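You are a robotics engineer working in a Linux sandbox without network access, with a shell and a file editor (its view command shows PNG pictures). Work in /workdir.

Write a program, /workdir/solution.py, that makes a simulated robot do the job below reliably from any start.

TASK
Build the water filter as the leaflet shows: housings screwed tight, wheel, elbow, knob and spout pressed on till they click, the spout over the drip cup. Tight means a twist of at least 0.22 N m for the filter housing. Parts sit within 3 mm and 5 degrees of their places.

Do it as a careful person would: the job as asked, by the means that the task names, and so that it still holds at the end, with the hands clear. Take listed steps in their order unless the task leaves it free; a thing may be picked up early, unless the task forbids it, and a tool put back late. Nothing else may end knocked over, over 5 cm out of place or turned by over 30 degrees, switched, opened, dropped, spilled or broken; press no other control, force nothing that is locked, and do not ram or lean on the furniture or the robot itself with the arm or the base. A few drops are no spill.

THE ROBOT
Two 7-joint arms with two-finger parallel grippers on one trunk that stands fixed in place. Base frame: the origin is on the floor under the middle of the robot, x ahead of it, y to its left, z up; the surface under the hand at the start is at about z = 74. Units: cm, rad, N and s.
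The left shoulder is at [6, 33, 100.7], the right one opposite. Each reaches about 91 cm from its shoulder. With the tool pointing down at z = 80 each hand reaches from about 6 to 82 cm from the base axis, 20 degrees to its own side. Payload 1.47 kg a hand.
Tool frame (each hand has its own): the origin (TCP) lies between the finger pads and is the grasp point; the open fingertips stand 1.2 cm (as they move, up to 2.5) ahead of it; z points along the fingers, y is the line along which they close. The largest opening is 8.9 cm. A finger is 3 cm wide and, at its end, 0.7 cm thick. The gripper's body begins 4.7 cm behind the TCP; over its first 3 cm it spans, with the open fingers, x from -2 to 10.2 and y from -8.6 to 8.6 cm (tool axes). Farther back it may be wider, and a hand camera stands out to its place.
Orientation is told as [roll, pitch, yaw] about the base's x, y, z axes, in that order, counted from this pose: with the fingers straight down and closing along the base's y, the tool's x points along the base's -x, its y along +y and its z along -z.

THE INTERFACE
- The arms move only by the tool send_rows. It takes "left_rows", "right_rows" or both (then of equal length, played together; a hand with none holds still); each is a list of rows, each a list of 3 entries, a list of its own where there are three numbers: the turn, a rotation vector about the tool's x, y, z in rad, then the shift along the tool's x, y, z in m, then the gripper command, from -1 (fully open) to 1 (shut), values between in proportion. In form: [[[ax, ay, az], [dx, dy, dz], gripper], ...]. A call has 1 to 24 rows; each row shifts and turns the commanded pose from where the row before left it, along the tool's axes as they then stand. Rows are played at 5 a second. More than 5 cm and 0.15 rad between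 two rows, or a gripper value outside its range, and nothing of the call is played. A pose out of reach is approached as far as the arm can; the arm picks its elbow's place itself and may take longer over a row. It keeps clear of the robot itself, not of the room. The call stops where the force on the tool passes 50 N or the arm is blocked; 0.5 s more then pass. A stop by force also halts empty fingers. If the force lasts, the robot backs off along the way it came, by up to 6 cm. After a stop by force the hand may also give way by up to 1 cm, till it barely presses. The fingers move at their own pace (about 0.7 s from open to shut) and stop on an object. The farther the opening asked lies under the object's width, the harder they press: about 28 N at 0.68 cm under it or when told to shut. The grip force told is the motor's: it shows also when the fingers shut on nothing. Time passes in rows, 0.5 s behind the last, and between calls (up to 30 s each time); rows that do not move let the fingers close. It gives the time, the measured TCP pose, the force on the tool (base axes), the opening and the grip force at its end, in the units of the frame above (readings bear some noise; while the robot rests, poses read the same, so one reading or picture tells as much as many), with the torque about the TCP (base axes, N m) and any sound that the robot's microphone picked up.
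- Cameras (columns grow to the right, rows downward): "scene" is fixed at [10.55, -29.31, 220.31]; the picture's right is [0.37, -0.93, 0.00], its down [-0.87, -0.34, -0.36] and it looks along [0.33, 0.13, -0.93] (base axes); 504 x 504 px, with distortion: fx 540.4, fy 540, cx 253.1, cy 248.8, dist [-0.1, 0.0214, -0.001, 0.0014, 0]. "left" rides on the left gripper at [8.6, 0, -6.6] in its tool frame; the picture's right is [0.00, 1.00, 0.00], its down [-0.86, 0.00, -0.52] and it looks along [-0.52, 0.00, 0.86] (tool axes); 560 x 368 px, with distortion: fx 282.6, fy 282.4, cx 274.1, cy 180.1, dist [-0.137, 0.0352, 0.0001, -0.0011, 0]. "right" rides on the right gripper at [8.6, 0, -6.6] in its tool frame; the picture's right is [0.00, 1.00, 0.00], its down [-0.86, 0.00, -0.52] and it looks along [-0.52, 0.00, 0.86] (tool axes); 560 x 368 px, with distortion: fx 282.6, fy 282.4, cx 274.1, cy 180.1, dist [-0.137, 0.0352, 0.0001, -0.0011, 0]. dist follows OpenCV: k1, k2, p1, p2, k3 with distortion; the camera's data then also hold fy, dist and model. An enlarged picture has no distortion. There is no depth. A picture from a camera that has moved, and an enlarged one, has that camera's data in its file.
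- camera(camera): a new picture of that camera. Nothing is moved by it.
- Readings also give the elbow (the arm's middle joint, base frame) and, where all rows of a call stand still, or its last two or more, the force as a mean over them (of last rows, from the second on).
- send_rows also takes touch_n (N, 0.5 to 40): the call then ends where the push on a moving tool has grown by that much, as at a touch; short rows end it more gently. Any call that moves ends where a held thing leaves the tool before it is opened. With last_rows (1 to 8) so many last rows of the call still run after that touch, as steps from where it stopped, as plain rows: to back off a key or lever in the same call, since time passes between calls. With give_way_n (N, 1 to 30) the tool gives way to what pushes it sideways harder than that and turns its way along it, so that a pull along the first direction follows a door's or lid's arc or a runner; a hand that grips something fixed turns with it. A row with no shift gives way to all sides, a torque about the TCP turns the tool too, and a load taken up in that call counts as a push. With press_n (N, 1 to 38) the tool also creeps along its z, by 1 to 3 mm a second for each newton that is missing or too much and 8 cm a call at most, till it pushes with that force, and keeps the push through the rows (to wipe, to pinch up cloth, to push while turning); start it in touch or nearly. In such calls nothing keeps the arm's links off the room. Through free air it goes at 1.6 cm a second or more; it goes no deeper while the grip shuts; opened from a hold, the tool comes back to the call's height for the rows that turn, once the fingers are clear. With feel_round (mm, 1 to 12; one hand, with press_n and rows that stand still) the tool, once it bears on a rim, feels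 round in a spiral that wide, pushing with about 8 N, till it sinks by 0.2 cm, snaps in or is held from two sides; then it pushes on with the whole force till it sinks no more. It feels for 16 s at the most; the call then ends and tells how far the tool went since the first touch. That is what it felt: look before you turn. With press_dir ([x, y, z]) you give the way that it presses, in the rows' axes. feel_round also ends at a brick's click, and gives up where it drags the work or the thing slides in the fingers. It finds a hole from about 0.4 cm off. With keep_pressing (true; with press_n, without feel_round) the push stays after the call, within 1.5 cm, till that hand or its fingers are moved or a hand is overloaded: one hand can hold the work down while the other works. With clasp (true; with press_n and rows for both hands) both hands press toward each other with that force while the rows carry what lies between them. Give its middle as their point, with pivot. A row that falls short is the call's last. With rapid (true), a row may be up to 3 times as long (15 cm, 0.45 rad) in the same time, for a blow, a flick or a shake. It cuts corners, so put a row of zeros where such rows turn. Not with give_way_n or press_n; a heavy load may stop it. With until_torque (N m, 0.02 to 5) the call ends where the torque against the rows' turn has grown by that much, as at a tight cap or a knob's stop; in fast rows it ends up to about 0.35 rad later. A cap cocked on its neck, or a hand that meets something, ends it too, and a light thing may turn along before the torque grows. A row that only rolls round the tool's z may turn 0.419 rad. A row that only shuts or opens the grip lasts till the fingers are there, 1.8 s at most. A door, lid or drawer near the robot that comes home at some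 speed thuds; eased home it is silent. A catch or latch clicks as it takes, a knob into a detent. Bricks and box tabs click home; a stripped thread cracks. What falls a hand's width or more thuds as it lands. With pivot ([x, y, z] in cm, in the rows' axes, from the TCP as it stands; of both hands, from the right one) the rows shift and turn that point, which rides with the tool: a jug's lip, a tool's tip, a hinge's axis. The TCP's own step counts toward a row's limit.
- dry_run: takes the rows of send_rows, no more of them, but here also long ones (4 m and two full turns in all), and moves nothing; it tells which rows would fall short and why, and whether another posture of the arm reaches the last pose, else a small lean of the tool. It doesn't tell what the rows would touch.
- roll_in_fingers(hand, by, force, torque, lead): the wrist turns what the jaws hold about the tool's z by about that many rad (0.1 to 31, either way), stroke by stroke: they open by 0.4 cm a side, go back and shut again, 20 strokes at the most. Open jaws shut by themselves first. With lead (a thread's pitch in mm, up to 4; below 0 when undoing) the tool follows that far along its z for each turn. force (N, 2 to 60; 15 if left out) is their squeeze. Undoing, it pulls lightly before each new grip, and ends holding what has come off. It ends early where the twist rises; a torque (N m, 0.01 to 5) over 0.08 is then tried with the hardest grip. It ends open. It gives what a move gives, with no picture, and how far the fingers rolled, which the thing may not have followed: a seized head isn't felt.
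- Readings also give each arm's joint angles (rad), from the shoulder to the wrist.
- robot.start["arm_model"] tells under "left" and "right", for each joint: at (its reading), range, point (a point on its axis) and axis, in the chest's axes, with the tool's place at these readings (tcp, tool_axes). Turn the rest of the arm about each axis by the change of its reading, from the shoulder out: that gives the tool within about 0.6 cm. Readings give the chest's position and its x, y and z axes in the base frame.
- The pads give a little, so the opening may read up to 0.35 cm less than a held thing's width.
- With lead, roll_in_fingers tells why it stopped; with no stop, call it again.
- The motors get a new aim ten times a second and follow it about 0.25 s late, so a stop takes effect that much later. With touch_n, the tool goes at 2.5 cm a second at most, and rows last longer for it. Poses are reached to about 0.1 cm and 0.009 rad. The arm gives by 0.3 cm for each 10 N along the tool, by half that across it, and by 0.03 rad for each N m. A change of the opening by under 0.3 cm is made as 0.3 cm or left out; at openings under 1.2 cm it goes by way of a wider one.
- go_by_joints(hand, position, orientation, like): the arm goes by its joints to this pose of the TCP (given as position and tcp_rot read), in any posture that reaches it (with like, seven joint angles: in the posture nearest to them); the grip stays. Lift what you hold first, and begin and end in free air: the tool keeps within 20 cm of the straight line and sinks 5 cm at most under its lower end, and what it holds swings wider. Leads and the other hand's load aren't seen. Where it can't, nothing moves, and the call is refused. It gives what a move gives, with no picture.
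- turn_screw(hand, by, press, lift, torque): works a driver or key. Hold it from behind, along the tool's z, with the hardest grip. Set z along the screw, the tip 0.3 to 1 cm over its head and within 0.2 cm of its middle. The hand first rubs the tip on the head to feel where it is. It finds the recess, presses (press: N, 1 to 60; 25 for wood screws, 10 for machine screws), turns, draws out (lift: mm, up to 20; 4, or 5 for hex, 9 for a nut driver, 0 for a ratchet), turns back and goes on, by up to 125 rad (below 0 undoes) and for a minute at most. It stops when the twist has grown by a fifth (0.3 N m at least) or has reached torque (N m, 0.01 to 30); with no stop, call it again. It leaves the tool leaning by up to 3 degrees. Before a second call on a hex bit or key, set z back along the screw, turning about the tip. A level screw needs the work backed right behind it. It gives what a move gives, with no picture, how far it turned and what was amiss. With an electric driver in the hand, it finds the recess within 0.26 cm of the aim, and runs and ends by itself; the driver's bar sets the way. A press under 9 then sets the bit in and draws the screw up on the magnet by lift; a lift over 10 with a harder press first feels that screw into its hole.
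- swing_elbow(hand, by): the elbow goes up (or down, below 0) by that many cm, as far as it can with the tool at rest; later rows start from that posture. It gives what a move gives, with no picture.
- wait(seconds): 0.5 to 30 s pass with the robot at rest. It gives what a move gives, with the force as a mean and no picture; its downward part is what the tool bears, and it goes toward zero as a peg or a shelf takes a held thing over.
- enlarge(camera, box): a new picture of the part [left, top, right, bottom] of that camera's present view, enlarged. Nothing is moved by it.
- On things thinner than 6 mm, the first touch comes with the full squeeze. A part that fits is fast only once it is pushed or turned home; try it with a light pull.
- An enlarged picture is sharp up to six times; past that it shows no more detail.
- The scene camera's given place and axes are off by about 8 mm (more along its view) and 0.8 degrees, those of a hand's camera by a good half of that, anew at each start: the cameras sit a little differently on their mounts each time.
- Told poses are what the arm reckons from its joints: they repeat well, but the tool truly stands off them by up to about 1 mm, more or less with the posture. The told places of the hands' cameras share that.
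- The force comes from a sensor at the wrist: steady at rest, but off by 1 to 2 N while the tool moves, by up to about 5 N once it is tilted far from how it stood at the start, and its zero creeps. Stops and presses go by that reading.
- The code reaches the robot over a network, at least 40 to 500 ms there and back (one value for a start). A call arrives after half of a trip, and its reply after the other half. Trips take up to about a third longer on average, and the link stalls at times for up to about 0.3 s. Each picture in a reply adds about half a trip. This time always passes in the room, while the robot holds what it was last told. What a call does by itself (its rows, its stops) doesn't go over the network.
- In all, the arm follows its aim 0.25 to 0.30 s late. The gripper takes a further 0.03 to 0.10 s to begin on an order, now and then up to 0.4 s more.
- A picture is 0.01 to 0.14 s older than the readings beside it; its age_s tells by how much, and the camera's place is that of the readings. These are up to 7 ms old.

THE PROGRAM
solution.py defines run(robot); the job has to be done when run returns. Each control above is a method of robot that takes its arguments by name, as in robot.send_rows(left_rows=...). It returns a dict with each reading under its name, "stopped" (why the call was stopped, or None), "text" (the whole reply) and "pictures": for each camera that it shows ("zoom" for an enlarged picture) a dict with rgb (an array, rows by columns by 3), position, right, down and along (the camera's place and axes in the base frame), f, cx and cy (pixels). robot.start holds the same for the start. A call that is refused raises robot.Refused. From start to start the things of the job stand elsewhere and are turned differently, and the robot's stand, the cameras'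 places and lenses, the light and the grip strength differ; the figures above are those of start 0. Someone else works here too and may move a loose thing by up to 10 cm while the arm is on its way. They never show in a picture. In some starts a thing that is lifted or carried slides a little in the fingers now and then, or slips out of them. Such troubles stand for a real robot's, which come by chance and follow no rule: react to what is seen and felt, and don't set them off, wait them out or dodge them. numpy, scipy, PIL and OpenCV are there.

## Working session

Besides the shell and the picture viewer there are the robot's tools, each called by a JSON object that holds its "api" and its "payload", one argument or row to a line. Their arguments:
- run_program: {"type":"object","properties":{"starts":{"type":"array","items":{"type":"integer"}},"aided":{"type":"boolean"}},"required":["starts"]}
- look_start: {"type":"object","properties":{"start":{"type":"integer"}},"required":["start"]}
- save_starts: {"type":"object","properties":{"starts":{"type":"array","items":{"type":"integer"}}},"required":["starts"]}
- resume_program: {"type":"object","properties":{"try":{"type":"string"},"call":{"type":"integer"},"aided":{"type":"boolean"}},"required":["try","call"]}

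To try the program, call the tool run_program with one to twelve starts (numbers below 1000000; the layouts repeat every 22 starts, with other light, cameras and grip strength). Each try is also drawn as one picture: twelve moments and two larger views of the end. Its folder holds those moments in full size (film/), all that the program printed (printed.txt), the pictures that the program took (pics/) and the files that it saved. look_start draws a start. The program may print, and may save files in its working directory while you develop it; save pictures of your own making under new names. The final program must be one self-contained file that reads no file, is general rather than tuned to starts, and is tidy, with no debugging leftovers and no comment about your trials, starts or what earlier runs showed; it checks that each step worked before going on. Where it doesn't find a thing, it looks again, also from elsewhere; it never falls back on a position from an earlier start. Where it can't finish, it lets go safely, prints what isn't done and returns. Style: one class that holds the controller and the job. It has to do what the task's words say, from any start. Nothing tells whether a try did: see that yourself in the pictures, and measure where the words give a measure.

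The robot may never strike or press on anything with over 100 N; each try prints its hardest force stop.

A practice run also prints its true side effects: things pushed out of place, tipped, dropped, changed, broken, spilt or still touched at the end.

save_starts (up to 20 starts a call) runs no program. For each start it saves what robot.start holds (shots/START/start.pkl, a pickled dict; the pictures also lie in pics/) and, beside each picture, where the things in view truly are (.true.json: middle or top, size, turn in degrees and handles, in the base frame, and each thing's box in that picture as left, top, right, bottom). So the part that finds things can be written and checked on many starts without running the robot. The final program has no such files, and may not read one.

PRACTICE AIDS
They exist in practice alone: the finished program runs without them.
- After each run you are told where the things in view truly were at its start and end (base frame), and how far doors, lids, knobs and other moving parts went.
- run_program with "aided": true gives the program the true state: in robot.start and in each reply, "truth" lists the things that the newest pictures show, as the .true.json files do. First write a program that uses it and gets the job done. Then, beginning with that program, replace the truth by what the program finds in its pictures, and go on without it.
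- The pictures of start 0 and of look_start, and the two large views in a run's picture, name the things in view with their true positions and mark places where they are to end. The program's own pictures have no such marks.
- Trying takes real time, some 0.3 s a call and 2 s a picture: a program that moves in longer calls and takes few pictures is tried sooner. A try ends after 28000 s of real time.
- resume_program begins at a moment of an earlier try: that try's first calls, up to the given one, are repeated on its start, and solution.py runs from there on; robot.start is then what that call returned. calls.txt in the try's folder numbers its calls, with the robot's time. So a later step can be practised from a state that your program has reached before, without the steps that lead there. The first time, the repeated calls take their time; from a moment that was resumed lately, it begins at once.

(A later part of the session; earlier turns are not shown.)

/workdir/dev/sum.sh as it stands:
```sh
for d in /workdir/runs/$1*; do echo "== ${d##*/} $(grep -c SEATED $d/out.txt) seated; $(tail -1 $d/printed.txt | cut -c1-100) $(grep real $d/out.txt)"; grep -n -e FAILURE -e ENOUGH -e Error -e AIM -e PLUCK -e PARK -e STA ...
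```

{"api": "run_program", "payload": {
  "starts": [104,105,106,107,110,111,112,113,114,115],
  "aided": true
}}

```text
start 104: the program ran to its end; ended at 946 s after 435 calls; force stops 0; side effects: none; picture: runs/062_start104/film.png
truly, at the start (base frame, cm): water filter base middle [61.4, -3.5, 76.4], turned -90.0 degrees; sealing ring middle [55.9, 35.8, 75.4], turned 96.0 degrees; sediment cartridge middle [46.7, 25.7, 77.5], turned -172.0 degrees; cartridge cap middle [45.6, -21.6, 75.1], turned 37.0 degrees; sealing ring middle [56.7, 28.4, 75.4], turned 96.0 degrees; carbon cartridge middle [44.3, 7.4, 77.5], turned -143.0 degrees; cartridge cap middle [62.5, -37.4, 75.1], turned 173.0 degrees; sealing ring middle [57.5, 20.9, 75.4], turned 96.0 degrees; mineral cartridge middle [66.7, 24.2, 77.5], turned -71.0 degrees; cartridge cap middle [81.2, -36.7, 75.1], turned -125.0 degrees; top bar middle [73.4, -10.5, 75.4], turned -93.0 degrees; spout collar middle [88.0, -28.2, 75.0], turned -15.0 degrees; drip cup middle [54.9, -38.0, 75.1], turned -3.0 degrees; drip grid middle [45.6, -47.0, 75.3], turned 8.0 degrees; filter housing middle [68.3, 33.6, 76.7], turned -3.0 degrees; filter housing middle [82.4, 29.9, 76.7], turned 101.0 degrees
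truly, at the end (base frame, cm): water filter base middle [61.4, -3.5, 76.4], turned -90.0 degrees; sealing ring middle [65.5, -1.0, 77.0], turned -44.0 degrees; sediment cartridge middle [65.5, 7.3, 80.3], turned 60.0 degrees; cartridge cap middle [54.1, -12.9, 75.9], turned 104.0 degrees; sealing ring middle [65.5, 7.2, 77.0], turned -131.0 degrees; carbon cartridge middle [65.5, -1.1, 80.3], turned 127.0 degrees; cartridge cap middle [62.5, -37.4, 75.1], turned 173.0 degrees; sealing ring middle [65.4, -9.3, 77.0], turned 100.0 degrees; mineral cartridge middle [65.5, -9.3, 80.3], turned -11.0 degrees; cartridge cap middle [81.2, -36.7, 75.1], turned -125.0 degrees; top bar middle [44.0, -0.9, 75.4], turned 0.0 degrees; spout collar middle [88.0, -28.2, 75.0], turned -15.0 degrees; drip cup middle [54.9, -38.0, 75.1], turned -3.0 degrees; drip grid middle [45.6, -47.0, 75.3], turned 8.0 degrees; filter housing middle [68.3, 33.6, 76.7], turned -3.0 degrees; filter housing middle [82.4, 29.9, 76.7], turned 101.0 degrees

start 105: the program ran to its end; ended at 1554 s after 653 calls; force stops 0; side effects: none; picture: runs/062_start105/film.png
truly, at the start (base frame, cm): water filter base middle [61.4, -8.5, 76.4], turned -90.0 degrees; sealing ring middle [46.6, 30.4, 75.4], turned 86.0 degrees; sediment cartridge middle [79.4, 18.1, 77.5], turned -137.0 degrees; cartridge cap middle [45.6, -31.2, 75.1], turned 41.0 degrees; sealing ring middle [46.0, 23.0, 75.4], turned 86.0 degrees; carbon cartridge middle [62.0, 14.4, 77.5], turned 9.0 degrees; cartridge cap middle [46.3, -42.1, 75.1], turned 129.0 degrees; sealing ring middle [45.4, 15.5, 75.4], turned 86.0 degrees; mineral cartridge middle [35.5, 26.6, 77.5], turned -94.0 degrees; cartridge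 cap middle [64.1, -49.0, 75.1], turned -51.0 degrees; top bar middle [74.0, -17.6, 75.4], turned -92.0 degrees; spout collar middle [37.1, -13.6, 75.0], turned -167.0 degrees; drip cup middle [46.2, -9.0, 75.1], turned -58.0 degrees; drip grid middle [53.9, -43.7, 75.3], turned 101.0 degrees; filter housing middle [80.4, 10.1, 76.7], turned -172.0 degrees; filter housing middle [85.8, 31.8, 76.7], turned -95.0 degrees
truly, at the end (base frame, cm): water filter base middle [61.3, -8.4, 76.4], turned -90.0 degrees; sealing ring middle [65.4, -5.9, 77.0], turned 53.0 degrees; sediment cartridge middle [65.5, 2.4, 80.3], turned 149.0 degrees; cartridge cap middle [65.4, 2.4, 84.1], turned -94.0 degrees; sealing ring middle [65.4, -14.2, 77.0], turned -36.0 degrees; carbon cartridge middle [65.5, -5.9, 80.3], turned -96.0 degrees; sealing ring middle [65.5, 2.4, 77.0], turned -76.0 degrees; mineral cartridge middle [65.4, -14.2, 80.3], turned 87.0 degrees; cartridge cap middle [65.4, -14.1, 84.1], turned -51.0 degrees; top bar middle [65.5, -5.9, 88.1], turned -90.0 degrees; spout collar middle [66.8, -22.0, 77.8], turned -151.0 degrees; drip cup middle [56.5, -22.1, 75.9], turned 47.0 degrees; drip grid middle [56.5, -22.1, 76.5], turned -109.0 degrees; filter housing middle [65.4, -14.2, 82.7], turned 75.0 degrees; filter housing middle [65.4, -5.9, 82.7], turned -139.0 degrees; filter housing middle [65.4, 2.4, 82.7], turned 72.0 degrees
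The water filter is built.

start 106: the program ran to its end; ended at 1346 s after 591 calls; force stops 0; side effects: none; picture: runs/062_start106/film.png
truly, at the start (base frame, cm): water filter base middle [61.4, -13.5, 76.4], turned -90.0 degrees; sealing ring middle [49.6, 27.2, 75.4], turned 105.0 degrees; sediment cartridge middle [49.3, -8.1, 77.5], turned -163.0 degrees; cartridge cap middle [47.7, -18.1, 75.1], turned -17.0 degrees; sealing ring middle [51.6, 19.9, 75.4], turned 105.0 degrees; carbon cartridge middle [73.3, 23.6, 77.5], turned 83.0 degrees; cartridge cap middle [55.3, -53.0, 75.1], turned 62.0 degrees; sealing ring middle [53.5, 12.7, 75.4], turned 105.0 degrees; mineral cartridge middle [87.2, 14.9, 77.5], turned 14.0 degrees; cartridge cap middle [43.5, -51.9, 75.1], turned -27.0 degrees; top bar middle [75.8, -17.2, 75.4], turned -93.0 degrees; spout collar middle [85.6, -39.0, 75.0], turned 75.0 degrees; drip cup middle [42.5, -35.9, 75.1], turned 112.0 degrees; drip grid middle [54.6, -41.4, 75.3], turned -159.0 degrees; filter housing middle [36.5, 17.5, 76.7], turned 30.0 degrees; filter housing middle [63.2, 19.3, 76.7], turned -2.0 degrees
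truly, at the end (base frame, cm): water filter base middle [61.3, -13.4, 76.4], turned -90.0 degrees; sealing ring middle [65.3, -10.9, 77.0], turned 135.0 degrees; sediment cartridge middle [65.4, -2.6, 80.3], turned 112.0 degrees; sealing ring middle [65.4, -19.1, 77.0], turned -73.0 degrees; carbon cartridge middle [65.4, -10.9, 80.3], turned 97.0 degrees; cartridge cap middle [65.5, -19.1, 84.1], turned 92.0 degrees; sealing ring middle [65.4, -2.6, 77.0], turned -60.0 degrees; mineral cartridge middle [65.4, -19.1, 80.3], turned -31.0 degrees; top bar middle [65.4, -10.8, 88.1], turned 90.0 degrees; spout collar middle [66.9, -27.0, 77.8], turned 150.0 degrees; drip cup middle [56.4, -27.0, 75.9], turned -97.0 degrees; drip grid middle [56.4, -27.0, 76.5], turned -25.0 degrees; filter housing middle [65.4, -2.6, 82.7], turned 104.0 degrees; filter housing middle [65.4, -10.9, 82.7], turned 79.0 degrees; filter housing middle [65.4, -19.2, 82.7], turned 143.0 degrees; month wheel middle [65.4, -10.8, 89.6], turned -59.0 degrees
The water filter is built.

start 107: the program ran to its end; ended at 1505 s after 646 calls; force stops 0; side effects: none; picture: runs/062_start107/film.png
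truly, at the start (base frame, cm): water filter base middle [61.4, -3.5, 76.4], turned -90.0 degrees; sealing ring middle [46.7, 31.1, 75.4], turned 71.0 degrees; sediment cartridge middle [49.5, 40.8, 77.5], turned -39.0 degrees; cartridge cap middle [43.9, -43.9, 75.1], turned -16.0 degrees; sealing ring middle [44.2, 24.0, 75.4], turned 71.0 degrees; carbon cartridge middle [44.5, 2.0, 77.5], turned 127.0 degrees; cartridge cap middle [52.1, -36.8, 75.1], turned 72.0 degrees; sealing ring middle [41.7, 16.9, 75.4], turned 71.0 degrees; mineral cartridge middle [64.0, 35.6, 77.5], turned 73.0 degrees; cartridge cap middle [74.6, -19.7, 75.1], turned 43.0 degrees; top bar middle [75.3, 5.4, 75.4], turned -94.0 degrees; spout collar middle [61.2, -45.4, 75.0], turned -118.0 degrees; drip cup middle [46.0, -22.6, 75.1], turned -109.0 degrees; drip grid middle [80.3, -36.9, 75.3], turned 98.0 degrees; filter housing middle [88.2, 32.6, 76.7], turned 159.0 degrees; filter housing middle [78.8, 25.6, 76.7], turned 86.0 degrees
truly, at the end (base frame, cm): water filter base middle [61.3, -3.4, 76.4], turned -90.0 degrees; sealing ring middle [65.4, -0.9, 77.0], turned -65.0 degrees; sediment cartridge middle [65.5, 7.4, 80.3], turned 180.0 degrees; cartridge cap middle [65.4, -9.2, 84.1], turned 173.0 degrees; sealing ring middle [65.4, -9.2, 77.0], turned 67.0 degrees; carbon cartridge middle [65.5, -0.9, 80.3], turned 36.0 degrees; sealing ring middle [65.4, 7.3, 77.0], turned -66.0 degrees; mineral cartridge middle [65.4, -9.2, 80.3], turned 119.0 degrees; top bar middle [65.4, -0.8, 88.1], turned -90.0 degrees; spout collar middle [66.9, -17.1, 77.8], turned 91.0 degrees; drip cup middle [56.4, -17.0, 75.9], turned 176.0 degrees; drip grid middle [56.5, -17.0, 76.5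], turned 83.0 degrees; filter housing middle [65.4, -9.2, 82.7], turned 88.0 degrees; filter housing middle [65.4, -0.9, 82.7], turned 171.0 degrees; filter housing middle [65.4, 7.4, 82.7], turned 82.0 degrees; month wheel middle [65.4, -0.8, 89.6], turned 9.0 degrees
The water filter is built.

start 110: the program ran to its end; ended at 1419 s after 643 calls; force stops 0; side effects: none; picture: runs/062_start110/film.png
truly, at the start (base frame, cm): water filter base middle [62.9, -14.2, 76.4], turned -86.0 degrees; sealing ring middle [47.8, 28.2, 75.4], turned 95.0 degrees; sediment cartridge middle [92.6, 25.4, 77.5], turned 107.0 degrees; cartridge cap middle [86.9, -40.4, 75.1], turned -107.0 degrees; sealing ring middle [48.5, 20.7, 75.4], turned 95.0 degrees; carbon cartridge middle [46.1, -0.8, 77.5], turned 16.0 degrees; cartridge cap middle [48.0, -47.4, 75.1], turned -41.0 degrees; sealing ring middle [49.1, 13.3, 75.4], turned 95.0 degrees; mineral cartridge middle [70.4, 26.5, 77.5], turned 25.0 degrees; cartridge cap middle [56.3, -50.3, 75.1], turned -76.0 degrees; top bar middle [75.4, -13.5, 75.4], turned -90.0 degrees; spout collar middle [47.6, -25.9, 75.0], turned -167.0 degrees; drip cup middle [40.2, -13.4, 75.1], turned 115.0 degrees; drip grid middle [86.0, -51.9, 75.3], turned 15.0 degrees; filter housing middle [65.8, 19.6, 76.7], turned 3.0 degrees; filter housing middle [70.3, 10.4, 76.7], turned 9.0 degrees
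truly, at the end (base frame, cm): water filter base middle [62.8, -14.1, 76.4], turned -86.0 degrees; sealing ring middle [67.3, -19.6, 77.0], turned 12.0 degrees; sediment cartridge middle [66.3, -3.0, 80.3], turned 10.0 degrees; cartridge cap middle [67.4, -19.6, 84.1], turned -43.0 degrees; sealing ring middle [66.2, -3.1, 77.0], turned 22.0 degrees; carbon cartridge middle [66.8, -11.4, 80.3], turned 124.0 degrees; sealing ring middle [66.8, -11.3, 77.0], turned 15.0 degrees; mineral cartridge middle [67.3, -19.6, 80.3], turned -106.0 degrees; cartridge cap middle [66.8, -11.3, 84.1], turned -177.0 degrees; top bar middle [66.8, -11.3, 88.1], turned 94.0 degrees; spout collar middle [69.3, -27.3, 77.8], turned -133.0 degrees; drip cup middle [58.9, -28.0, 75.9], turned -136.0 degrees; drip grid middle [58.9, -28.1, 76.5], turned 49.0 degrees; filter housing middle [66.2, -3.1, 82.7], turned 89.0 degrees; filter housing middle [66.8, -11.4, 82.7], turned 103.0 degrees; filter housing middle [67.3, -19.6, 82.7], turned 129.0 degrees
The water filter is built.

start 111: the program ran to its end; ended at 1300 s after 600 calls; force stops 0; side effects: none; picture: runs/062_start111/film.png
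truly, at the start (base frame, cm): water filter base middle [61.4, -8.5, 76.4], turned -90.0 degrees; sealing ring middle [56.0, 32.5, 75.4], turned 88.0 degrees; sediment cartridge middle [43.9, 10.4, 77.5], turned 54.0 degrees; cartridge cap middle [46.4, -50.7, 75.1], turned 31.0 degrees; sealing ring middle [55.8, 25.0, 75.4], turned 88.0 degrees; carbon cartridge middle [42.2, -4.8, 77.5], turned 167.0 degrees; cartridge cap middle [38.0, -17.4, 75.1], turned -134.0 degrees; sealing ring middle [55.6, 17.5, 75.4], turned 88.0 degrees; mineral cartridge middle [74.8, 11.0, 77.5], turned -68.0 degrees; cartridge cap middle [46.8, -27.4, 75.1], turned 96.0 degrees; top bar middle [76.3, -4.5, 75.4], turned -89.0 degrees; spout collar middle [74.2, -20.6, 75.0], turned 111.0 degrees; drip cup middle [46.7, -15.2, 75.1], turned -94.0 degrees; drip grid middle [55.9, -42.0, 75.3], turned 74.0 degrees; filter housing middle [46.3, 34.6, 76.7], turned 89.0 degrees; filter housing middle [84.4, 23.4, 76.7], turned 92.0 degrees
truly, at the end (base frame, cm): water filter base middle [61.3, -8.5, 76.4], turned -90.0 degrees; sealing ring middle [65.4, -5.9, 77.0], turned 42.0 degrees; sediment cartridge middle [65.4, 2.4, 80.3], turned -50.0 degrees; cartridge cap middle [65.5, -14.2, 84.1], turned 47.0 degrees; sealing ring middle [65.3, 2.4, 77.0], turned -74.0 degrees; sealing ring middle [65.6, -14.2, 77.0], turned -90.0 degrees; mineral cartridge middle [65.5, -14.2, 80.3], turned -52.0 degrees; cartridge cap middle [65.4, 2.4, 84.1], turned -38.0 degrees; top bar middle [65.5, -6.0, 88.1], turned 90.0 degrees; spout collar middle [67.0, -22.0, 77.8], turned 125.0 degrees; drip cup middle [56.6, -22.1, 75.9], turned 27.0 degrees; drip grid middle [56.6, -22.1, 76.5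], turned 15.0 degrees; filter housing middle [65.3, 2.3, 82.7], turned 75.0 degrees; filter housing middle [65.5, -14.3, 82.7], turned 137.0 degrees; filter housing middle [65.4, -6.0, 82.7], turned -166.0 degrees; month wheel middle [65.5, -6.0, 89.6], turned -153.0 degrees
The water filter is built.

start 112: the program ran to its end; ended at 1520 s after 660 calls; force stops 0; side effects: none; picture: runs/062_start112/film.png
truly, at the start (base frame, cm): water filter base middle [62.2, -2.7, 76.4], turned -94.0 degrees; sealing ring middle [54.4, 35.5, 75.4], turned 90.0 degrees; sediment cartridge middle [34.9, 24.6, 77.5], turned -12.0 degrees; cartridge cap middle [62.9, -27.4, 75.1], turned -177.0 degrees; sealing ring middle [54.4, 28.0, 75.4], turned 90.0 degrees; carbon cartridge middle [48.5, 10.9, 77.5], turned 78.0 degrees; cartridge cap middle [62.8, -33.3, 75.1], turned 180.0 degrees; sealing ring middle [54.4, 20.5, 75.4], turned 90.0 degrees; mineral cartridge middle [43.9, 36.6, 77.5], turned -96.0 degrees; cartridge cap middle [62.6, -44.4, 75.1], turned -147.0 degrees; top bar middle [75.7, -7.0, 75.4], turned -86.0 degrees; spout collar middle [48.0, -5.6, 75.0], turned 178.0 degrees; drip cup middle [56.0, -35.4, 75.1], turned 94.0 degrees; drip grid middle [41.2, -41.4, 75.3], turned 150.0 degrees; filter housing middle [85.2, 24.2, 76.7], turned 6.0 degrees; filter housing middle [86.6, 37.1, 76.7], turned 155.0 degrees
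truly, at the end (base frame, cm): water filter base middle [62.1, -2.7, 76.4], turned -94.0 degrees; sealing ring middle [65.8, -8.7, 77.0], turned 73.0 degrees; sediment cartridge middle [67.0, 7.8, 80.3], turned -121.0 degrees; sealing ring middle [67.0, 7.7, 77.0], turned -79.0 degrees; carbon cartridge middle [66.5, -0.4, 80.3], turned -31.0 degrees; sealing ring middle [66.5, -0.5, 77.0], turned -18.0 degrees; mineral cartridge middle [65.9, -8.7, 80.3], turned -69.0 degrees; top bar middle [66.4, -0.5, 88.1], turned -94.0 degrees; spout collar middle [48.0, -5.6, 75.0], turned 178.0 degrees; drip cup middle [56.0, -35.4, 75.1], turned 94.0 degrees; drip grid middle [41.2, -41.4, 75.3], turned 150.0 degrees; filter housing middle [67.0, 7.8, 82.7], turned 74.0 degrees; filter housing middle [65.8, -8.7, 82.7], turned 86.0 degrees; filter housing middle [66.4, -0.5, 82.7], turned -144.0 degrees; month wheel middle [47.2, -18.7, 75.1], turned -26.0 degrees; inlet elbow middle [78.3, 3.2, 75.9], turned 171.0 degrees

start 113: the program ran to its end; ended at 1384 s after 607 calls; force stops 0; side effects: none; picture: runs/062_start113/film.png
truly, at the start (base frame, cm): water filter base middle [61.4, -3.5, 76.4], turned -90.0 degrees; sealing ring middle [54.4, 35.5, 75.4], turned 90.0 degrees; sediment cartridge middle [83.6, 21.8, 77.5], turned -102.0 degrees; cartridge cap middle [47.4, -4.4, 75.1], turned 124.0 degrees; sealing ring middle [54.4, 28.0, 75.4], turned 90.0 degrees; carbon cartridge middle [37.7, 8.1, 77.5], turned 68.0 degrees; cartridge cap middle [53.1, -26.7, 75.1], turned -171.0 degrees; sealing ring middle [54.4, 20.5, 75.4], turned 90.0 degrees; mineral cartridge middle [61.6, 28.0, 77.5], turned 55.0 degrees; cartridge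 cap middle [37.9, -29.4, 75.1], turned 109.0 degrees; top bar middle [74.6, -8.7, 75.4], turned -98.0 degrees; spout collar middle [47.6, -16.8, 75.0], turned -6.0 degrees; drip cup middle [38.7, -10.9, 75.1], turned 10.0 degrees; drip grid middle [45.7, -42.9, 75.3], turned -75.0 degrees; filter housing middle [72.0, 28.3, 76.7], turned -57.0 degrees; filter housing middle [43.2, 31.3, 76.7], turned -134.0 degrees
truly, at the end (base frame, cm): water filter base middle [61.3, -3.5, 76.4], turned -90.0 degrees; sealing ring middle [65.5, -9.3, 77.0], turned 80.0 degrees; sediment cartridge middle [65.4, 7.4, 80.3], turned 3.0 degrees; sealing ring middle [65.5, -1.0, 77.0], turned -75.0 degrees; carbon cartridge middle [65.5, -0.9, 80.3], turned -22.0 degrees; sealing ring middle [65.4, 7.3, 77.0], turned -75.0 degrees; mineral cartridge middle [65.5, -9.2, 80.3], turned 100.0 degrees; top bar middle [65.5, -0.9, 88.1], turned 90.0 degrees; spout collar middle [66.9, -17.0, 77.8], turned -6.0 degrees; drip cup middle [56.4, -17.0, 75.9], turned 10.0 degrees; drip grid middle [56.5, -17.0, 76.5], turned 60.0 degrees; filter housing middle [65.4, -1.0, 82.7], turned -160.0 degrees; filter housing middle [65.4, -9.3, 82.7], turned -176.0 degrees; filter housing middle [65.4, 7.3, 82.7], turned -134.0 degrees; month wheel middle [65.5, -0.9, 89.6], turned 57.0 degrees; inlet elbow middle [66.2, 12.7, 78.9], turned -91.0 degrees
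The water filter is built.

start 114: the program ran to its end; ended at 1422 s after 650 calls; force stops 0; side effects: none; picture: runs/062_start114/film.png
truly, at the start (base frame, cm): water filter base middle [62.6, -3.3, 76.4], turned -90.0 degrees; sealing ring middle [56.6, 37.0, 75.4], turned 112.0 degrees; sediment cartridge middle [48.6, 21.8, 77.5], turned 25.0 degrees; cartridge cap middle [42.9, -22.6, 75.1], turned 18.0 degrees; sealing ring middle [59.4, 30.1, 75.4], turned 112.0 degrees; carbon cartridge middle [42.3, 12.5, 77.5], turned 78.0 degrees; cartridge cap middle [62.5, -32.6, 75.1], turned -172.0 degrees; sealing ring middle [62.1, 23.1, 75.4], turned 112.0 degrees; mineral cartridge middle [73.0, 24.5, 77.5], turned -175.0 degrees; cartridge cap middle [37.8, -42.3, 75.1], turned -89.0 degrees; top bar middle [74.7, -5.8, 75.4], turned -87.0 degrees; spout collar middle [55.7, -42.0, 75.0], turned -35.0 degrees; drip cup middle [55.2, -32.4, 75.1], turned -81.0 degrees; drip grid middle [46.8, -36.2, 75.3], turned -137.0 degrees; filter housing middle [82.9, 23.5, 76.7], turned -5.0 degrees; filter housing middle [78.8, 35.7, 76.7], turned 22.0 degrees
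truly, at the end (base frame, cm): water filter base middle [62.5, -3.2, 76.4], turned -90.0 degrees; sealing ring middle [66.6, 7.6, 77.0], turned -22.0 degrees; sediment cartridge middle [66.6, 7.6, 80.3], turned -93.0 degrees; sealing ring middle [66.6, -0.8, 77.0], turned 27.0 degrees; carbon cartridge middle [66.7, -0.7, 80.3], turned -27.0 degrees; sealing ring middle [66.6, -9.0, 77.0], turned 172.0 degrees; mineral cartridge middle [66.7, -9.0, 80.3], turned -156.0 degrees; cartridge cap middle [66.8, -9.1, 84.1], turned 152.0 degrees; top bar middle [66.6, -0.8, 88.1], turned -90.0 degrees; spout collar middle [55.7, -42.0, 75.0], turned -35.0 degrees; drip cup middle [55.2, -32.4, 75.1], turned -81.0 degrees; drip grid middle [46.8, -36.2, 75.3], turned -137.0 degrees; filter housing middle [66.6, -0.7, 82.7], turned 75.0 degrees; filter housing middle [66.6, 7.6, 82.7], turned 83.0 degrees; filter housing middle [66.7, -9.0, 82.7], turned 167.0 degrees; month wheel middle [78.0, -42.8, 75.1], turned 155.0 degrees

start 115: the program ran to its end; ended at 1487 s after 664 calls; force stops 0; side effects: none; picture: runs/062_start115/film.png
truly, at the start (base frame, cm): water filter base middle [48.1, 0.7, 76.4], turned 176.0 degrees; sealing ring middle [55.5, 31.5, 75.4], turned 90.0 degrees; sediment cartridge middle [41.5, 26.2, 77.5], turned -103.0 degrees; cartridge cap middle [47.4, -17.8, 75.1], turned -156.0 degrees; sealing ring middle [55.5, 24.0, 75.4], turned 90.0 degrees; carbon cartridge middle [46.8, 17.0, 77.5], turned 91.0 degrees; cartridge cap middle [52.0, -32.7, 75.1], turned -168.0 degrees; sealing ring middle [55.5, 16.5, 75.4], turned 90.0 degrees; mineral cartridge middle [62.9, 21.1, 77.5], turned 116.0 degrees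; cartridge cap middle [64.0, -21.5, 75.1], turned 43.0 degrees; top bar middle [73.4, -5.8, 75.4], turned -92.0 degrees; spout collar middle [35.4, -34.8, 75.0], turned 66.0 degrees; drip cup middle [85.1, -33.4, 75.1], turned -178.0 degrees; drip grid middle [63.0, -37.2, 75.3], turned -55.0 degrees; filter housing middle [66.7, 33.7, 76.7], turned -96.0 degrees; filter housing middle [89.0, 29.1, 76.7], turned -88.0 degrees
truly, at the end (base frame, cm): water filter base middle [48.0, 0.7, 76.4], turned 176.0 degrees; sealing ring middle [50.3, -3.6, 77.0], turned -144.0 degrees; sealing ring middle [58.5, -4.2, 77.0], turned -169.0 degrees; sealing ring middle [41.9, -3.1, 77.0], turned -107.0 degrees; mineral cartridge middle [42.0, -3.1, 80.3], turned -97.0 degrees; top bar middle [50.3, -3.6, 88.1], turned -4.0 degrees; spout collar middle [34.1, -3.9, 77.8], turned -87.0 degrees; drip cup middle [34.7, 6.5, 75.9], turned 88.0 degrees; drip grid middle [34.7, 6.4, 76.5], turned 166.0 degrees; filter housing middle [50.2, -3.6, 82.7], turned 20.0 degrees; filter housing middle [41.9, -3.1, 82.7], turned -131.0 degrees; filter housing middle [58.5, -4.1, 82.7], turned 94.0 degrees; month wheel middle [50.3, -3.6, 89.6], turned 84.0 degrees; inlet elbow middle [63.8, -5.2, 78.9], turned 175.0 degrees; filter spout middle [34.2, 0.9, 84.0], turned 179.0 degrees; flow knob middle [32.0, 1.0, 78.3], turned -83.0 degrees
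The water filter is built.
```

```bash
cd /workdir; sh dev/sum.sh 062; cat dev/c.sh
```

```text
== 062_start104 6 seated;      real 574 s, cpu 92 s, sim 946 s
95:    STAGE top bar 0.8 [44.   -1.   74.25]
148:    FAILURE the sealing ring left the fingers
201:    height of ring 8.9/2.2/1.68/0.48
208:    FAILURE the sealing ring is not where it should be
268:    height of ring 8.9/2.2/1.63/1.36
275:    FAILURE the sealing ring is not where it should be
335:    height of ring 8.9/2.2/1.62/0.07
342:    FAILURE the sealing ring is not where it should be
402:    height of ring 8.9/2.2/1.65/1.02
409:    FAILURE the sealing ring is not where it should be
469:    height of ring 8.9/2.2/1.61/0.03
476:    FAILURE the sealing ring is not where it should be
573:    height of ring 6.2/0.3/0.00/0.54
595:    FAILURE the sealing ring did not come up
868:    FAILURE the right arm was stopped on its way
869:    ENOUGH
== 062_start105 20 seated; The water filter is built.     real 1103 s, cpu 124 s, sim 1554 s
164:    height of ring 6.6/0.3/0.00/0.52
221:    STAGE sealing ring 0.2 [43.    1.   74.25]
298:    height of ring 6.2/0.3/0.00/0.54
685:    STAGE filter housing 7.4 [47.57  3.64 77.  ]
948:    PLACED elbow [-16.23   0.59   3.01] tilt 0.1 yaw -1.4 0.71
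952:    PARK 31.9 9
973:    PARK 31.3 3
999:    FAILURE no hand can get at the wheel
1181:    PARK 7.1 3
1242:    PLACED spout [13.57  1.87  2.62] tilt 0.5 yaw 1.2 0.76
== 062_start106 20 seated; The water filter is built.     real 1004 s, cpu 102 s, sim 1346 s
155:    height of ring 6.2/0.3/0.00/0.40
387:    FAILURE the left arm was stopped on its way
813:    STAGE elbow 22.2 [46.23 -0.61 75.14]
923:    PLACED elbow [-16.17   0.62   2.99] tilt 0.3 yaw 0.8 0.81
1087:    PARK 2.2 9
1148:    PLACED spout [13.59  1.81  2.21] tilt 0.8 yaw -0.5 0.8
== 062_start107 20 seated; The water filter is built.     real 1131 s, cpu 139 s, sim 1505 s
88:    STAGE top bar 1.7 [46.   -6.   74.25]
101:    FAILURE the fingers did not close on the top bar
643:    STAGE filter housing 8.7 [50.28  6.   77.  ]
820:    PARK 7.7 9
838:    STAGE elbow 16.2 [45.64  1.62 75.14]
947:    PLACED elbow [-16.21   0.62   3.02] tilt 0.5 yaw -2.0 0.67
994:    PARK 8.1 10
1093:    PARK 6.7 10
1111:    STAGE drip grid 1.5 [44.    0.   74.25]
1178:    PARK 5.4 3
1242:    PLACED spout [13.61  1.92  2.58] tilt 0.3 yaw 1.1 0.72
== 062_start110 20 seated; The water filter is built.     real 1031 s, cpu 94 s, sim 1419 s
103:    STAGE top bar 2.3 [39.    4.   74.25]
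183:    height of ring 6.3/0.3/0.00/0.54
250:    height of ring 6.3/0.3/0.00/0.47
262:    STAGE sealing ring 0.2 [ 50.   -10.    74.25]
305:    FAILURE the right arm was stopped on its way
392:    height of ring 6.2/0.3/0.00/0.47
1000:    PLACED elbow [-16.16   0.59   3.02] tilt 0.5 yaw 1.2 0.81
1126:    STAGE drip grid 2.6 [44.    0.   74.25]
1235:    PLACED spout [13.63  2.08  2.84] tilt 0.5 yaw 1.3 0.58
== 062_start111 20 seated; The water filter is built.     real 979 s, cpu 97 s, sim 1300 s
94:    STAGE top bar 2.5 [46.    2.   74.25]
786:    STAGE elbow 13.2 [46.23 -0.61 75.14]
897:    PLACED elbow [-16.22   0.61   3.02] tilt 0.3 yaw -1.8 0.73
951:    FAILURE the wheel is not where it should be
1098:    PARK 1.6 8
1159:    PLACED spout [13.55  1.81  2.43] tilt 1.0 yaw 0.7 0.78
== 062_start112 14 seated;      real 1159 s, cpu 208 s, sim 1519 s
99:    STAGE top bar 2.4 [45.    2.   74.25]
186:    height of ring 6.2/0.3/0.00/0.47
296:    height of ring 6.2/0.3/0.00/0.97
676:    STAGE filter housing 7.7 [48.1  12.37 77.  ]
859:    PARK 10.8 9
877:    PLUCK elbow 9.3
892:    FAILURE the right arm was stopped on its way
933:    FAILURE no hand can get at the elbow
1084:    FAILURE no hand can get at the elbow
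1111:    FAILURE no hand can get at the elbow
1168:    FAILURE no hand can get at the elbow
1196:    FAILURE no hand can get at the elbow
1223:    FAILURE no hand can get at the elbow
1246:    FAILURE no hand can get at the elbow
1247:    ENOUGH
== 062_start113 20 seated; The water filter is built.     real 1001 s, cpu 88 s, sim 1384 s
99:    STAGE top bar 1.6 [45.    4.   74.25]
180:    height of ring 6.2/0.3/0.00/0.45
248:    height of ring 6.2/0.3/0.00/0.47
895:    PLACED elbow [-16.23   0.61   3.02] tilt 0.3 yaw -2.3 0.65
1025:    STAGE drip grid 2.9 [44.    0.   74.25]
1095:    PARK 0.5 10
1161:    PLACED spout [13.62  1.86  2.47] tilt 0.7 yaw -0.8 0.74
== 062_start114 14 seated;      real 1087 s, cpu 158 s, sim 1422 s
88:    STAGE top bar 2.2 [54.    3.   74.25]
216:    height of ring 6.2/0.3/0.00/0.52
283:    height of ring 6.2/0.3/0.00/0.53
814:    PARK 10.7 9
837:    STAGE elbow 18.8 [46.23 -0.61 75.14]
857:    FAILURE something is in the way of the elbow
894:    FAILURE the fingers did not close on the elbow
976:    FAILURE the left arm was stopped on its way
1095:    FAILURE no hand can get at the elbow
1137:    FAILURE no hand can get at the elbow
1170:    FAILURE no hand can get at the elbow
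1202:    FAILURE no hand can get at the elbow
1234:    FAILURE no hand can get at the elbow
1235:    ENOUGH
== 062_start115 20 seated; The water filter is built.     real 1163 s, cpu 141 s, sim 1487 s
168:    FAILURE the fingers caught on the sealing ring
222:    height of ring 6.3/0.3/0.00/0.47
284:    height of ring 6.4/0.3/0.00/0.50
598:    FAILURE the filter housing is not where it should be
856:    PARK 8.7 8
874:    PLUCK elbow 10.8
990:    PLACED elbow [-16.27   0.6    2.85] tilt 0.2 yaw 1.0 0.64
1079:    PARK 2.5 15
1139:    PARK -0.4 14
1292:    PLACED spout [13.56  1.99  3.04] tilt 0.2 yaw 1.5 0.78
sed -n "$2p" /workdir/runs/$1/out.txt | grep -v -e route -e "^    load" -e "^    refit" -e swings | sed -e 's/ M \[[^]]*\]//' -e "s/{'touch_n': \([0-9]*\)}/t\1/" -e 's/  */ /g' | cut -c1-${3:-150}
```

```bash
cd /workdir; sh dev/c.sh 062_start104 130,280 170
```

```text
70 send l t12 p [54.58 28.99 81.27] F [0.6 0. 0.7] g 3.4 0.0 
71 send l t6 p [54.56 28.96 77.81] F [0.4 0.1 1. ] g 3.4 0.1 
72 send l p [54.56 28.96 77.8 ] F [0.4 0.1 1.1] g 0.96 27.8 
73 send l t15 p [54.52 28.99 84.78] F [0.4 0.1 0.2] g 0.96 27.9 
74 go_b l p [67.87 7.29 84.02] F [0.6 0.1 0.6] g 0.44 25.5 
75 pic 24 left
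 FAILURE the sealing ring left the fingers
76 send l p [67.87 7.29 84.01] F [0.6 0.1 0.6] g 1.8 0.0 
77 send l t15 p [67.83 7.29 91.04] F [0.7 0.1 0.7] g 1.8 0.0 
78 go_b l p [64.41 3.77 98.34] F [ 1.1 -0.2 0.2] g 1.8 0.2 
79 pic 25 left
80 go_b l p [60.88 0.25 96.53] F [1.4 0.3 0.1] g 1.8 0.1 
81 pic 26 left
82 go_b l p [60.87 14.34 96.57] F [ 0.7 -0.1 0.9] g 1.8 0.0 
83 pic 27 left
 FALLEN sealing ring [65.95 8.94 78.04] tilt 25.0 0.81 flat False reach 14
 TRUE ([55.9, 35.9, 75.4], 0) ([65.9, 8.9, 78.1], 23) ([57.5, 20.9, 75.4], 0)
 found sealing ring
84 go_b l p [61.03 8.96 90.15] F [ 1.1 -0.1 0. ] g 1.8 0.0 
85 pic 28 left
86 go_b l p [59.34 7.79 89.22] F [ 0.9 -0.4 0.1] g 1.8 0.1 
87 pic 29 left
 FALLEN sealing ring [65.98 8.95 78.09] tilt 24.0 0.86 flat False reach 3
 TRUE ([55.9, 35.9, 75.4], 0) ([65.9, 8.9, 78.1], 23) ([57.5, 20.9, 75.4], 0)
88 send l p [59.35 7.8 89.23] F [ 0.9 -0.4 0.1] g 8.88 0.0 
89 go_b l p [65.56 7.27 87.19] F [0.6 0.1 0.7] g 8.88 0.1 
90 pic 30 left
91 send l t8 p [65.48 7.44 80.98] F [0.6 0.2 0.3] g 8.88 0.1 
92 send l t8 p [66.02 9.15 82.16] F [0.5 0. 0.6] g 8.88 0.1 
93 send l p [66.02 9.12 82.17] F [0.5 0.1 0.7] g 4.8 0.0 
94 send l t2 p [66.02 9.15 81.69] F [0.4 0.1 0.9] g 4.8 0.0 stopped in row 8 (left hand): TOUCH
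95 send l {'press_n': 4} p [65.89 8.45 81.35] F [1.1 0.4 3.5] g 4.84 0.4 
96 send l {'press_n': 4} p [65.68 7.77 80.72] F [-0.9 0.9 3.8] g 4.8 0.4 
97 send l {'press_n': 4} p [65.49 7.08 79.87] F [0.6 0.6 0.9] g 4.8 0.7 
98 send l {'press_n': 4} p [65.51 7.06 79.57] F [1.2 2.2 1.8] g 4.84 0.7 
 height of ring 8.9/2.2/1.68/0.48
99 send l t20 p [65.48 6.95 86.51] F [0.5 0.1 0.8] g 4.8 0.0 
100 pic 31 left
101 go_b l p [65.53 6.93 90.16] F [0.5 0.3 0.7] g 4.8 0.1 
102 pic 32 left
 FAILURE the sealing ring is not where it should be
103 send l t15 p [65.5 6.86 97.1 ] F [0.9 0.2 0.7] g 4.8 0.0 
104 go_b l p [66.13 7.4 90.86] F [0.6 0.2 0.4] g 4.8 0.1 
105 pic 33 left
106 go_b l p [64.27 4.62 90.26] F [ 0.7 -0.1 0. ] g 4.8 0.1 
107 pic 34 left
 FALLEN sealing ring [65.91 8.92 78.12] tilt 24.0 0.87 flat False reach 3
 TRUE ([55.9, 35.9, 75.4], 0) ([65.9, 8.9, 78.1], 24) ([57.5, 20.9, 75.4], 0)
108 go_b l p [62.1 3.42 98.34] F [ 1. 0. -0.1] g 4.8 0.2 
109 pic 35 left
110 go_b l p [61.66 -4.57 95.26] F [ 1. -0.3 -0.4] g 4.8 0.2 
111 pic 36 left
112 go_b l p [55.59 6.93 96.53] F [ 0.8 -0.2 0.3] g 4.8 0.1 
113 pic 37 left
114 go_b l p [ 31.01 35.52 101.66] F [0.8 0.5 0.7] g 4.8 0.0 
115 go_b r p [ 60.32 -32.61 103.23] F [-0.9 0.3 0. ] g 5.04 0.0 
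116 go_b r p [ 83.13 -32.08 85.44] F [-1.4 0.3 0.3] g 5.04 0.1 
117 pic 38 right
118 go_b r p [ 83.26 -32.27 91.33] F [-1.6 0.8 -0.1] g 5.04 0.0 
119 go_b r p [ 83.38 -32.3 85.48] F [-1.2 0.3 -0.1] g 5.04 0.1 
120 pic 39 right
121 send l p [ 31.06 35.46 101.64] F [ 0.8 -0.1 0.8] g 8.88 0.0 
 ROUTE right 564
122 go_b r p [ 62.44 -33.53 99.48] F [-1.2 0.2 -0.2] g 5.04 0.1 
123 go_b r p [ 31.03 -35.53 101.67] F [-0.2 -0.1 -0.6] g 5.04 0.0 
124 go_b l p [ 51.78 25.89 102.29] F [0.4 0.1 0.9] g 8.88 0.0 
125 go_b l p [65.51 7.34 87.08] F [0.6 0.1 0.7] g 8.88 0.0 
126 pic 40 left
127 send l t8 p [65.54 7.2 81.11] F [0.5 0.3 0.8] g 8.88 0.1 
128 send l t8 p [65.95 9.15 82.05] F [0.5 0.2 1. ] g 8.88 0.0 
129 send l p [65.97 9.15 82.16] F [0.7 0.1 0.9] g 4.76 0.0 
130 send l t2 p [65.95 9.12 81.64] F [0.3 0.3 1.1] g 4.76 0.1 stopped in row 7 (left hand): TOUCH
131 send l {'press_n': 4} p [65.86 8.36 81.33] F [1.5 0.6 3.6] g 4.84 0.0 
132 send l {'press_n': 4} p [65.72 7.71 80.68] F [0.3 0.7 3.7] g 4.8 0.3 
133 send l {'press_n': 4} p [65.61 7.15 80.45] F [0. 3.2 4.1] g 4.88 1.5 
134 send l {'press_n': 4} p [65.61 7.15 80.45] F [-0.1 3.2 4.2] g 4.88 1.2 
 height of ring 8.9/2.2/1.63/1.36
135 send l t20 p [65.49 6.95 87.21] F [0.6 0.4 0.4] g 4.76 0.0 
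136 pic 41 left
137 go_b l p [65.48 6.79 90.1 ] F [0.5 0.2 0.5] g 4.76 0.1 
138 pic 42 left
 FAILURE the sealing ring is not where it should be
139 send l t15 p [65.46 6.81 97.05] F [0.3 0.3 0.6] g 4.76 0.0 
140 go_b l p [65.98 7.47 90.8 ] F [0.2 0.2 0.4] g 4.76 0.0 
141 pic 43 left
```

```bash
cd /workdir; sed -n 120,148p runs/062_start104/out.txt | cut -c1-200; sh dev/c.sh 062_start104 476,600 170 | grep -v -e " pic " -e go_b; cat dev/pv.py; cd dev; python pv.py 062_start104 "[24,28,29,31]" 2
```

```text
65 pic 22 right
    refit top bar [0.02 0.09 0.  ] 0.84
    TAKE sealing ring left cost 0.1 lean 0 w 0.98 [56.81 28.33 75.2 ]
66 send l  p [ 31.05  35.5  101.65] F [0.6 0.4 0.7] M [-0.06  0.08  0.  ] g 3.4 0.1 
    route right 91
67 go_b r  p [ 31.01 -35.56 101.66] F [ 0.  -0.4 -0.1] M [ 0.07 -0.01  0.  ] g 5.04 0.0 
    route left 81
68 go_b l  p [54.72 28.87 84.76] F [0.5 0.2 0.7] M [-0.03  0.08  0.01] g 3.4 0.0 
69 pic 23 left
    refit sealing ring [-0.05  0.07  0.  ] 0.89
70 send l {'touch_n': 12} p [54.58 28.99 81.27] F [0.6 0.  0.7] M [-0.01  0.09  0.01] g 3.4 0.0 
71 send l {'touch_n': 6} p [54.56 28.96 77.81] F [0.4 0.1 1. ] M [-0.02  0.06  0.01] g 3.4 0.1 
72 send l  p [54.56 28.96 77.8 ] F [0.4 0.1 1.1] M [-0.02  0.06  0.01] g 0.96 27.8 
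73 send l {'touch_n': 15} p [54.52 28.99 84.78] F [0.4 0.1 0.2] M [-0.02  0.06  0.01] g 0.96 27.9 
    route left 83
74 go_b l  p [67.87  7.29 84.02] F [0.6 0.1 0.6] M [-0.03  0.09  0.  ] g 0.44 25.5 
75 pic 24 left
    load [0.05 0.   0.  ] [ 0. -0.  0.] 0.0
    load [ 0.19 -0.01 -0.  ] [ 0.02 -0.05 -0.01] -0.03
    load [ 0.34 -0.01  0.57] [ 0.02 -0.02 -0.  ] -0.01
    load [-0.51 -0.   -0.05] [ 0.  -0.2 -0. ] -0.15
    load [-0.35 -0.   -0.02] [-0.  -0.1 -0. ] -0.15
    load [ 0.35 -0.    0.01] [-0.   0.1 -0. ] -0.15
    load [ 0.63 -0.   -0.07] [-0.    0.19 -0.  ] -0.14
    load [ 0.35 -0.01  1.48] [-0.01  0.   -0.01] 0.04
    load [ 0.07 -0.02  2.18] [-0.02  0.02 -0.  ] 0.07
    load [ 0.35 -0.01  1.48] [-0.01  0.   -0.01] 0.04
    load [ 0.07 -0.02  2.18] [-0.02  0.02 -0.  ] 0.07
    FAILURE the sealing ring left the fingers
 FAILURE the sealing ring is not where it should be
247 send l t15 p [65.42 6.86 97.07] F [ 0.3 -0.2 0.2] g 4.8 0.0 
 FALLEN sealing ring [65.91 8.95 78.59] tilt 1.0 0.91 flat False reach 3
 TRUE ([55.9, 35.9, 75.4], 0) ([65.9, 9.0, 78.6], 0) ([57.5, 20.9, 75.4], 0)
 TAKE sealing ring left cost 2.2 lean 2 w 0.98 [65.92 8.96 78.35]
265 send l p [ 30.96 35.54 101.65] F [ 0.1 -0.5 0.5] g 2.6 0.0 
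 ROUTE right 614
271 send l t12 p [67.9 10.18 84.37] F [ 0. -0.1 0.6] g 2.6 0.1 
272 send l t6 p [67.89 10.16 80.89] F [ 0.2 -0.2 0.9] g 2.6 0.1 
273 send l p [67.88 10.18 80.88] F [ 0. -0.2 0.8] g 0.96 27.9 
274 send l t15 p [67.91 10.12 87.87] F [ 0.1 -0.2 0.5] g 0.96 28.0 
 off [-0.01 0. -2.98]
277 send l t8 p [67.75 7.35 81.59] F [-0.2 -0.2 0.7] g 0.96 27.7 
 off [ 0.03 0.05 -0.48]
279 send l t8 p [67.77 7.38 81.71] F [0.1 0.1 0.5] g 0.96 28.2 
280 send l t5 p [67.69 7.42 81.2 ] F [-0.1 -0.1 0.5] g 0.96 28.2 
 height [-0.06 -0.01 0.06]
281 send l t5 p [67.78 7.5 81.21] F [0.2 0.2 0.5] g 0.96 27.8 
282 send l t5 p [67.72 7.41 81.21] F [0.3 0.1 0.5] g 0.96 28.0 
283 send l p [67.73 7.42 81.21] F [0.4 0.1 0.6] g 1.48 0.1 
284 send l t6 p [67.7 7.41 88.19] F [ 0.2 -0.2 0.2] g 1.48 0.0 
 PLACED sealing ring [-10.76 0.57 3.59] tilt 16.4 yaw -117.2 0.94
 TRUE [-10.8 0.55 3.9 ] z [2.6 5.2] tilt 16 yaw 319.0
288 send l p [63.71 3.97 89.57] F [ 0.4 -0.1 0. ] g 6.2 0.1 
291 send l t8 p [65.49 7.33 81.82] F [ 0. -0.1 0.5] g 6.2 0.0 
292 send l t4 p [65.52 7.24 79.74] F [0.1 0. 0.9] g 6.2 0.2 stopped in row 7 (left hand): TOUCH
293 send l t8 p [65.46 7.61 82.01] F [ 0.2 -0.2 0.5] g 6.2 0.1 
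294 send l p [65.45 7.6 82.03] F [0.2 0. 0.5] g 4.8 0.1 
295 send l t2 p [65.46 7.58 80.63] F [ 0.3 -0.4 0.5] g 4.8 0.0 
296 send l {'press_n': 4} p [65.5 7.11 79.63] F [-1. 1.6 4.2] g 4.8 1.1 
 height of ring 6.2/0.3/0.00/0.54
297 send l t20 p [65.43 7.02 86.37] F [ 0.4 -0.1 0.4] g 4.8 0.1 
 PLACED sealing ring [-10.76 0.63 2.78] tilt 1.5 yaw -0.0 0.52
 TRUE [-10.7 0.55 3. ] z [2.8 3.3] tilt 0 yaw 319.0
 SEATED sealing ring
301 send r p [ 31.03 -35.47 101.62] F [-0.3 -0.1 0.2] g 5.04 0.1 
 CHECKPOINT sealing ring call 301 t 673.9 /workdir/ck/66_8_90_31_-35_102_674.gz
 TAKE sealing ring left cost 0.1 lean 0 w 0.98 [57.58 20.97 75.2 ]
302 send l p [65.82 7.54 90.08] F [ 0. -0.2 0.6] g 3.4 0.1 
305 send l t12 p [56.44 22.9 81.28] F [ 0.3 -0.1 0.5] g 3.4 0.1 
306 send l t6 p [56.44 22.87 77.76] F [ 0.5 -0.2 0.5] g 3.4 0.1 
307 send l p [56.42 22.88 77.73] F [ 0.4 -0.2 0.5] g 0.96 28.1 
308 send l t15 p [56.36 22.9 83.71] F [0. 0. 0.3] g 0.0 23.1 stopped in row 5 (left hand): the held thing left the tool
 FAILURE the sealing ring did not come up
309 send l p [56.38 22.89 83.73] F [0.2 0. 0.2] g 1.8 0.1 
310 send l t15 p [56.37 22.92 90.73] F [ 0.2 -0.1 0.3] g 1.8 0.1 
from lib import *
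d=sorted(glob.glob('/workdir/runs/'+sys.argv[1]+'*'))[-1];L=pickle.load(open(d+'/log.pkl','rb'))['pics']
idx=eval(sys.argv[2]);cols=int(sys.argv[3]) if len(sys.argv)>3 else 3;mode=sys.argv[4] if len(sys.argv)>4 else ''
ims=[]
for i in idx:
    e=L[i]
    if e['tool'] is None or 'dist' not in e['pic'] or 'r' in mode: im=cv2.imdecode(e['pic']['rgb'],1)
    else:
        v=getview(e);items=[(STAND.shape if 'stand' in n else NEXT_KIT.shape if 'next' in n else kind_named(n).shape,f) for n,f in e['things']];v.blockers=items;im=draw(v,items,.25)
    if 'c' in mode: im=cv2.resize(im[90:350,135:415],None,fx=2,fy=2,interpolation=cv2.INTER_CUBIC)
    ims.append(im)
mont(ims,cols,'/workdir/v/a.png',labels=[i%len(L) for i in idx])
```

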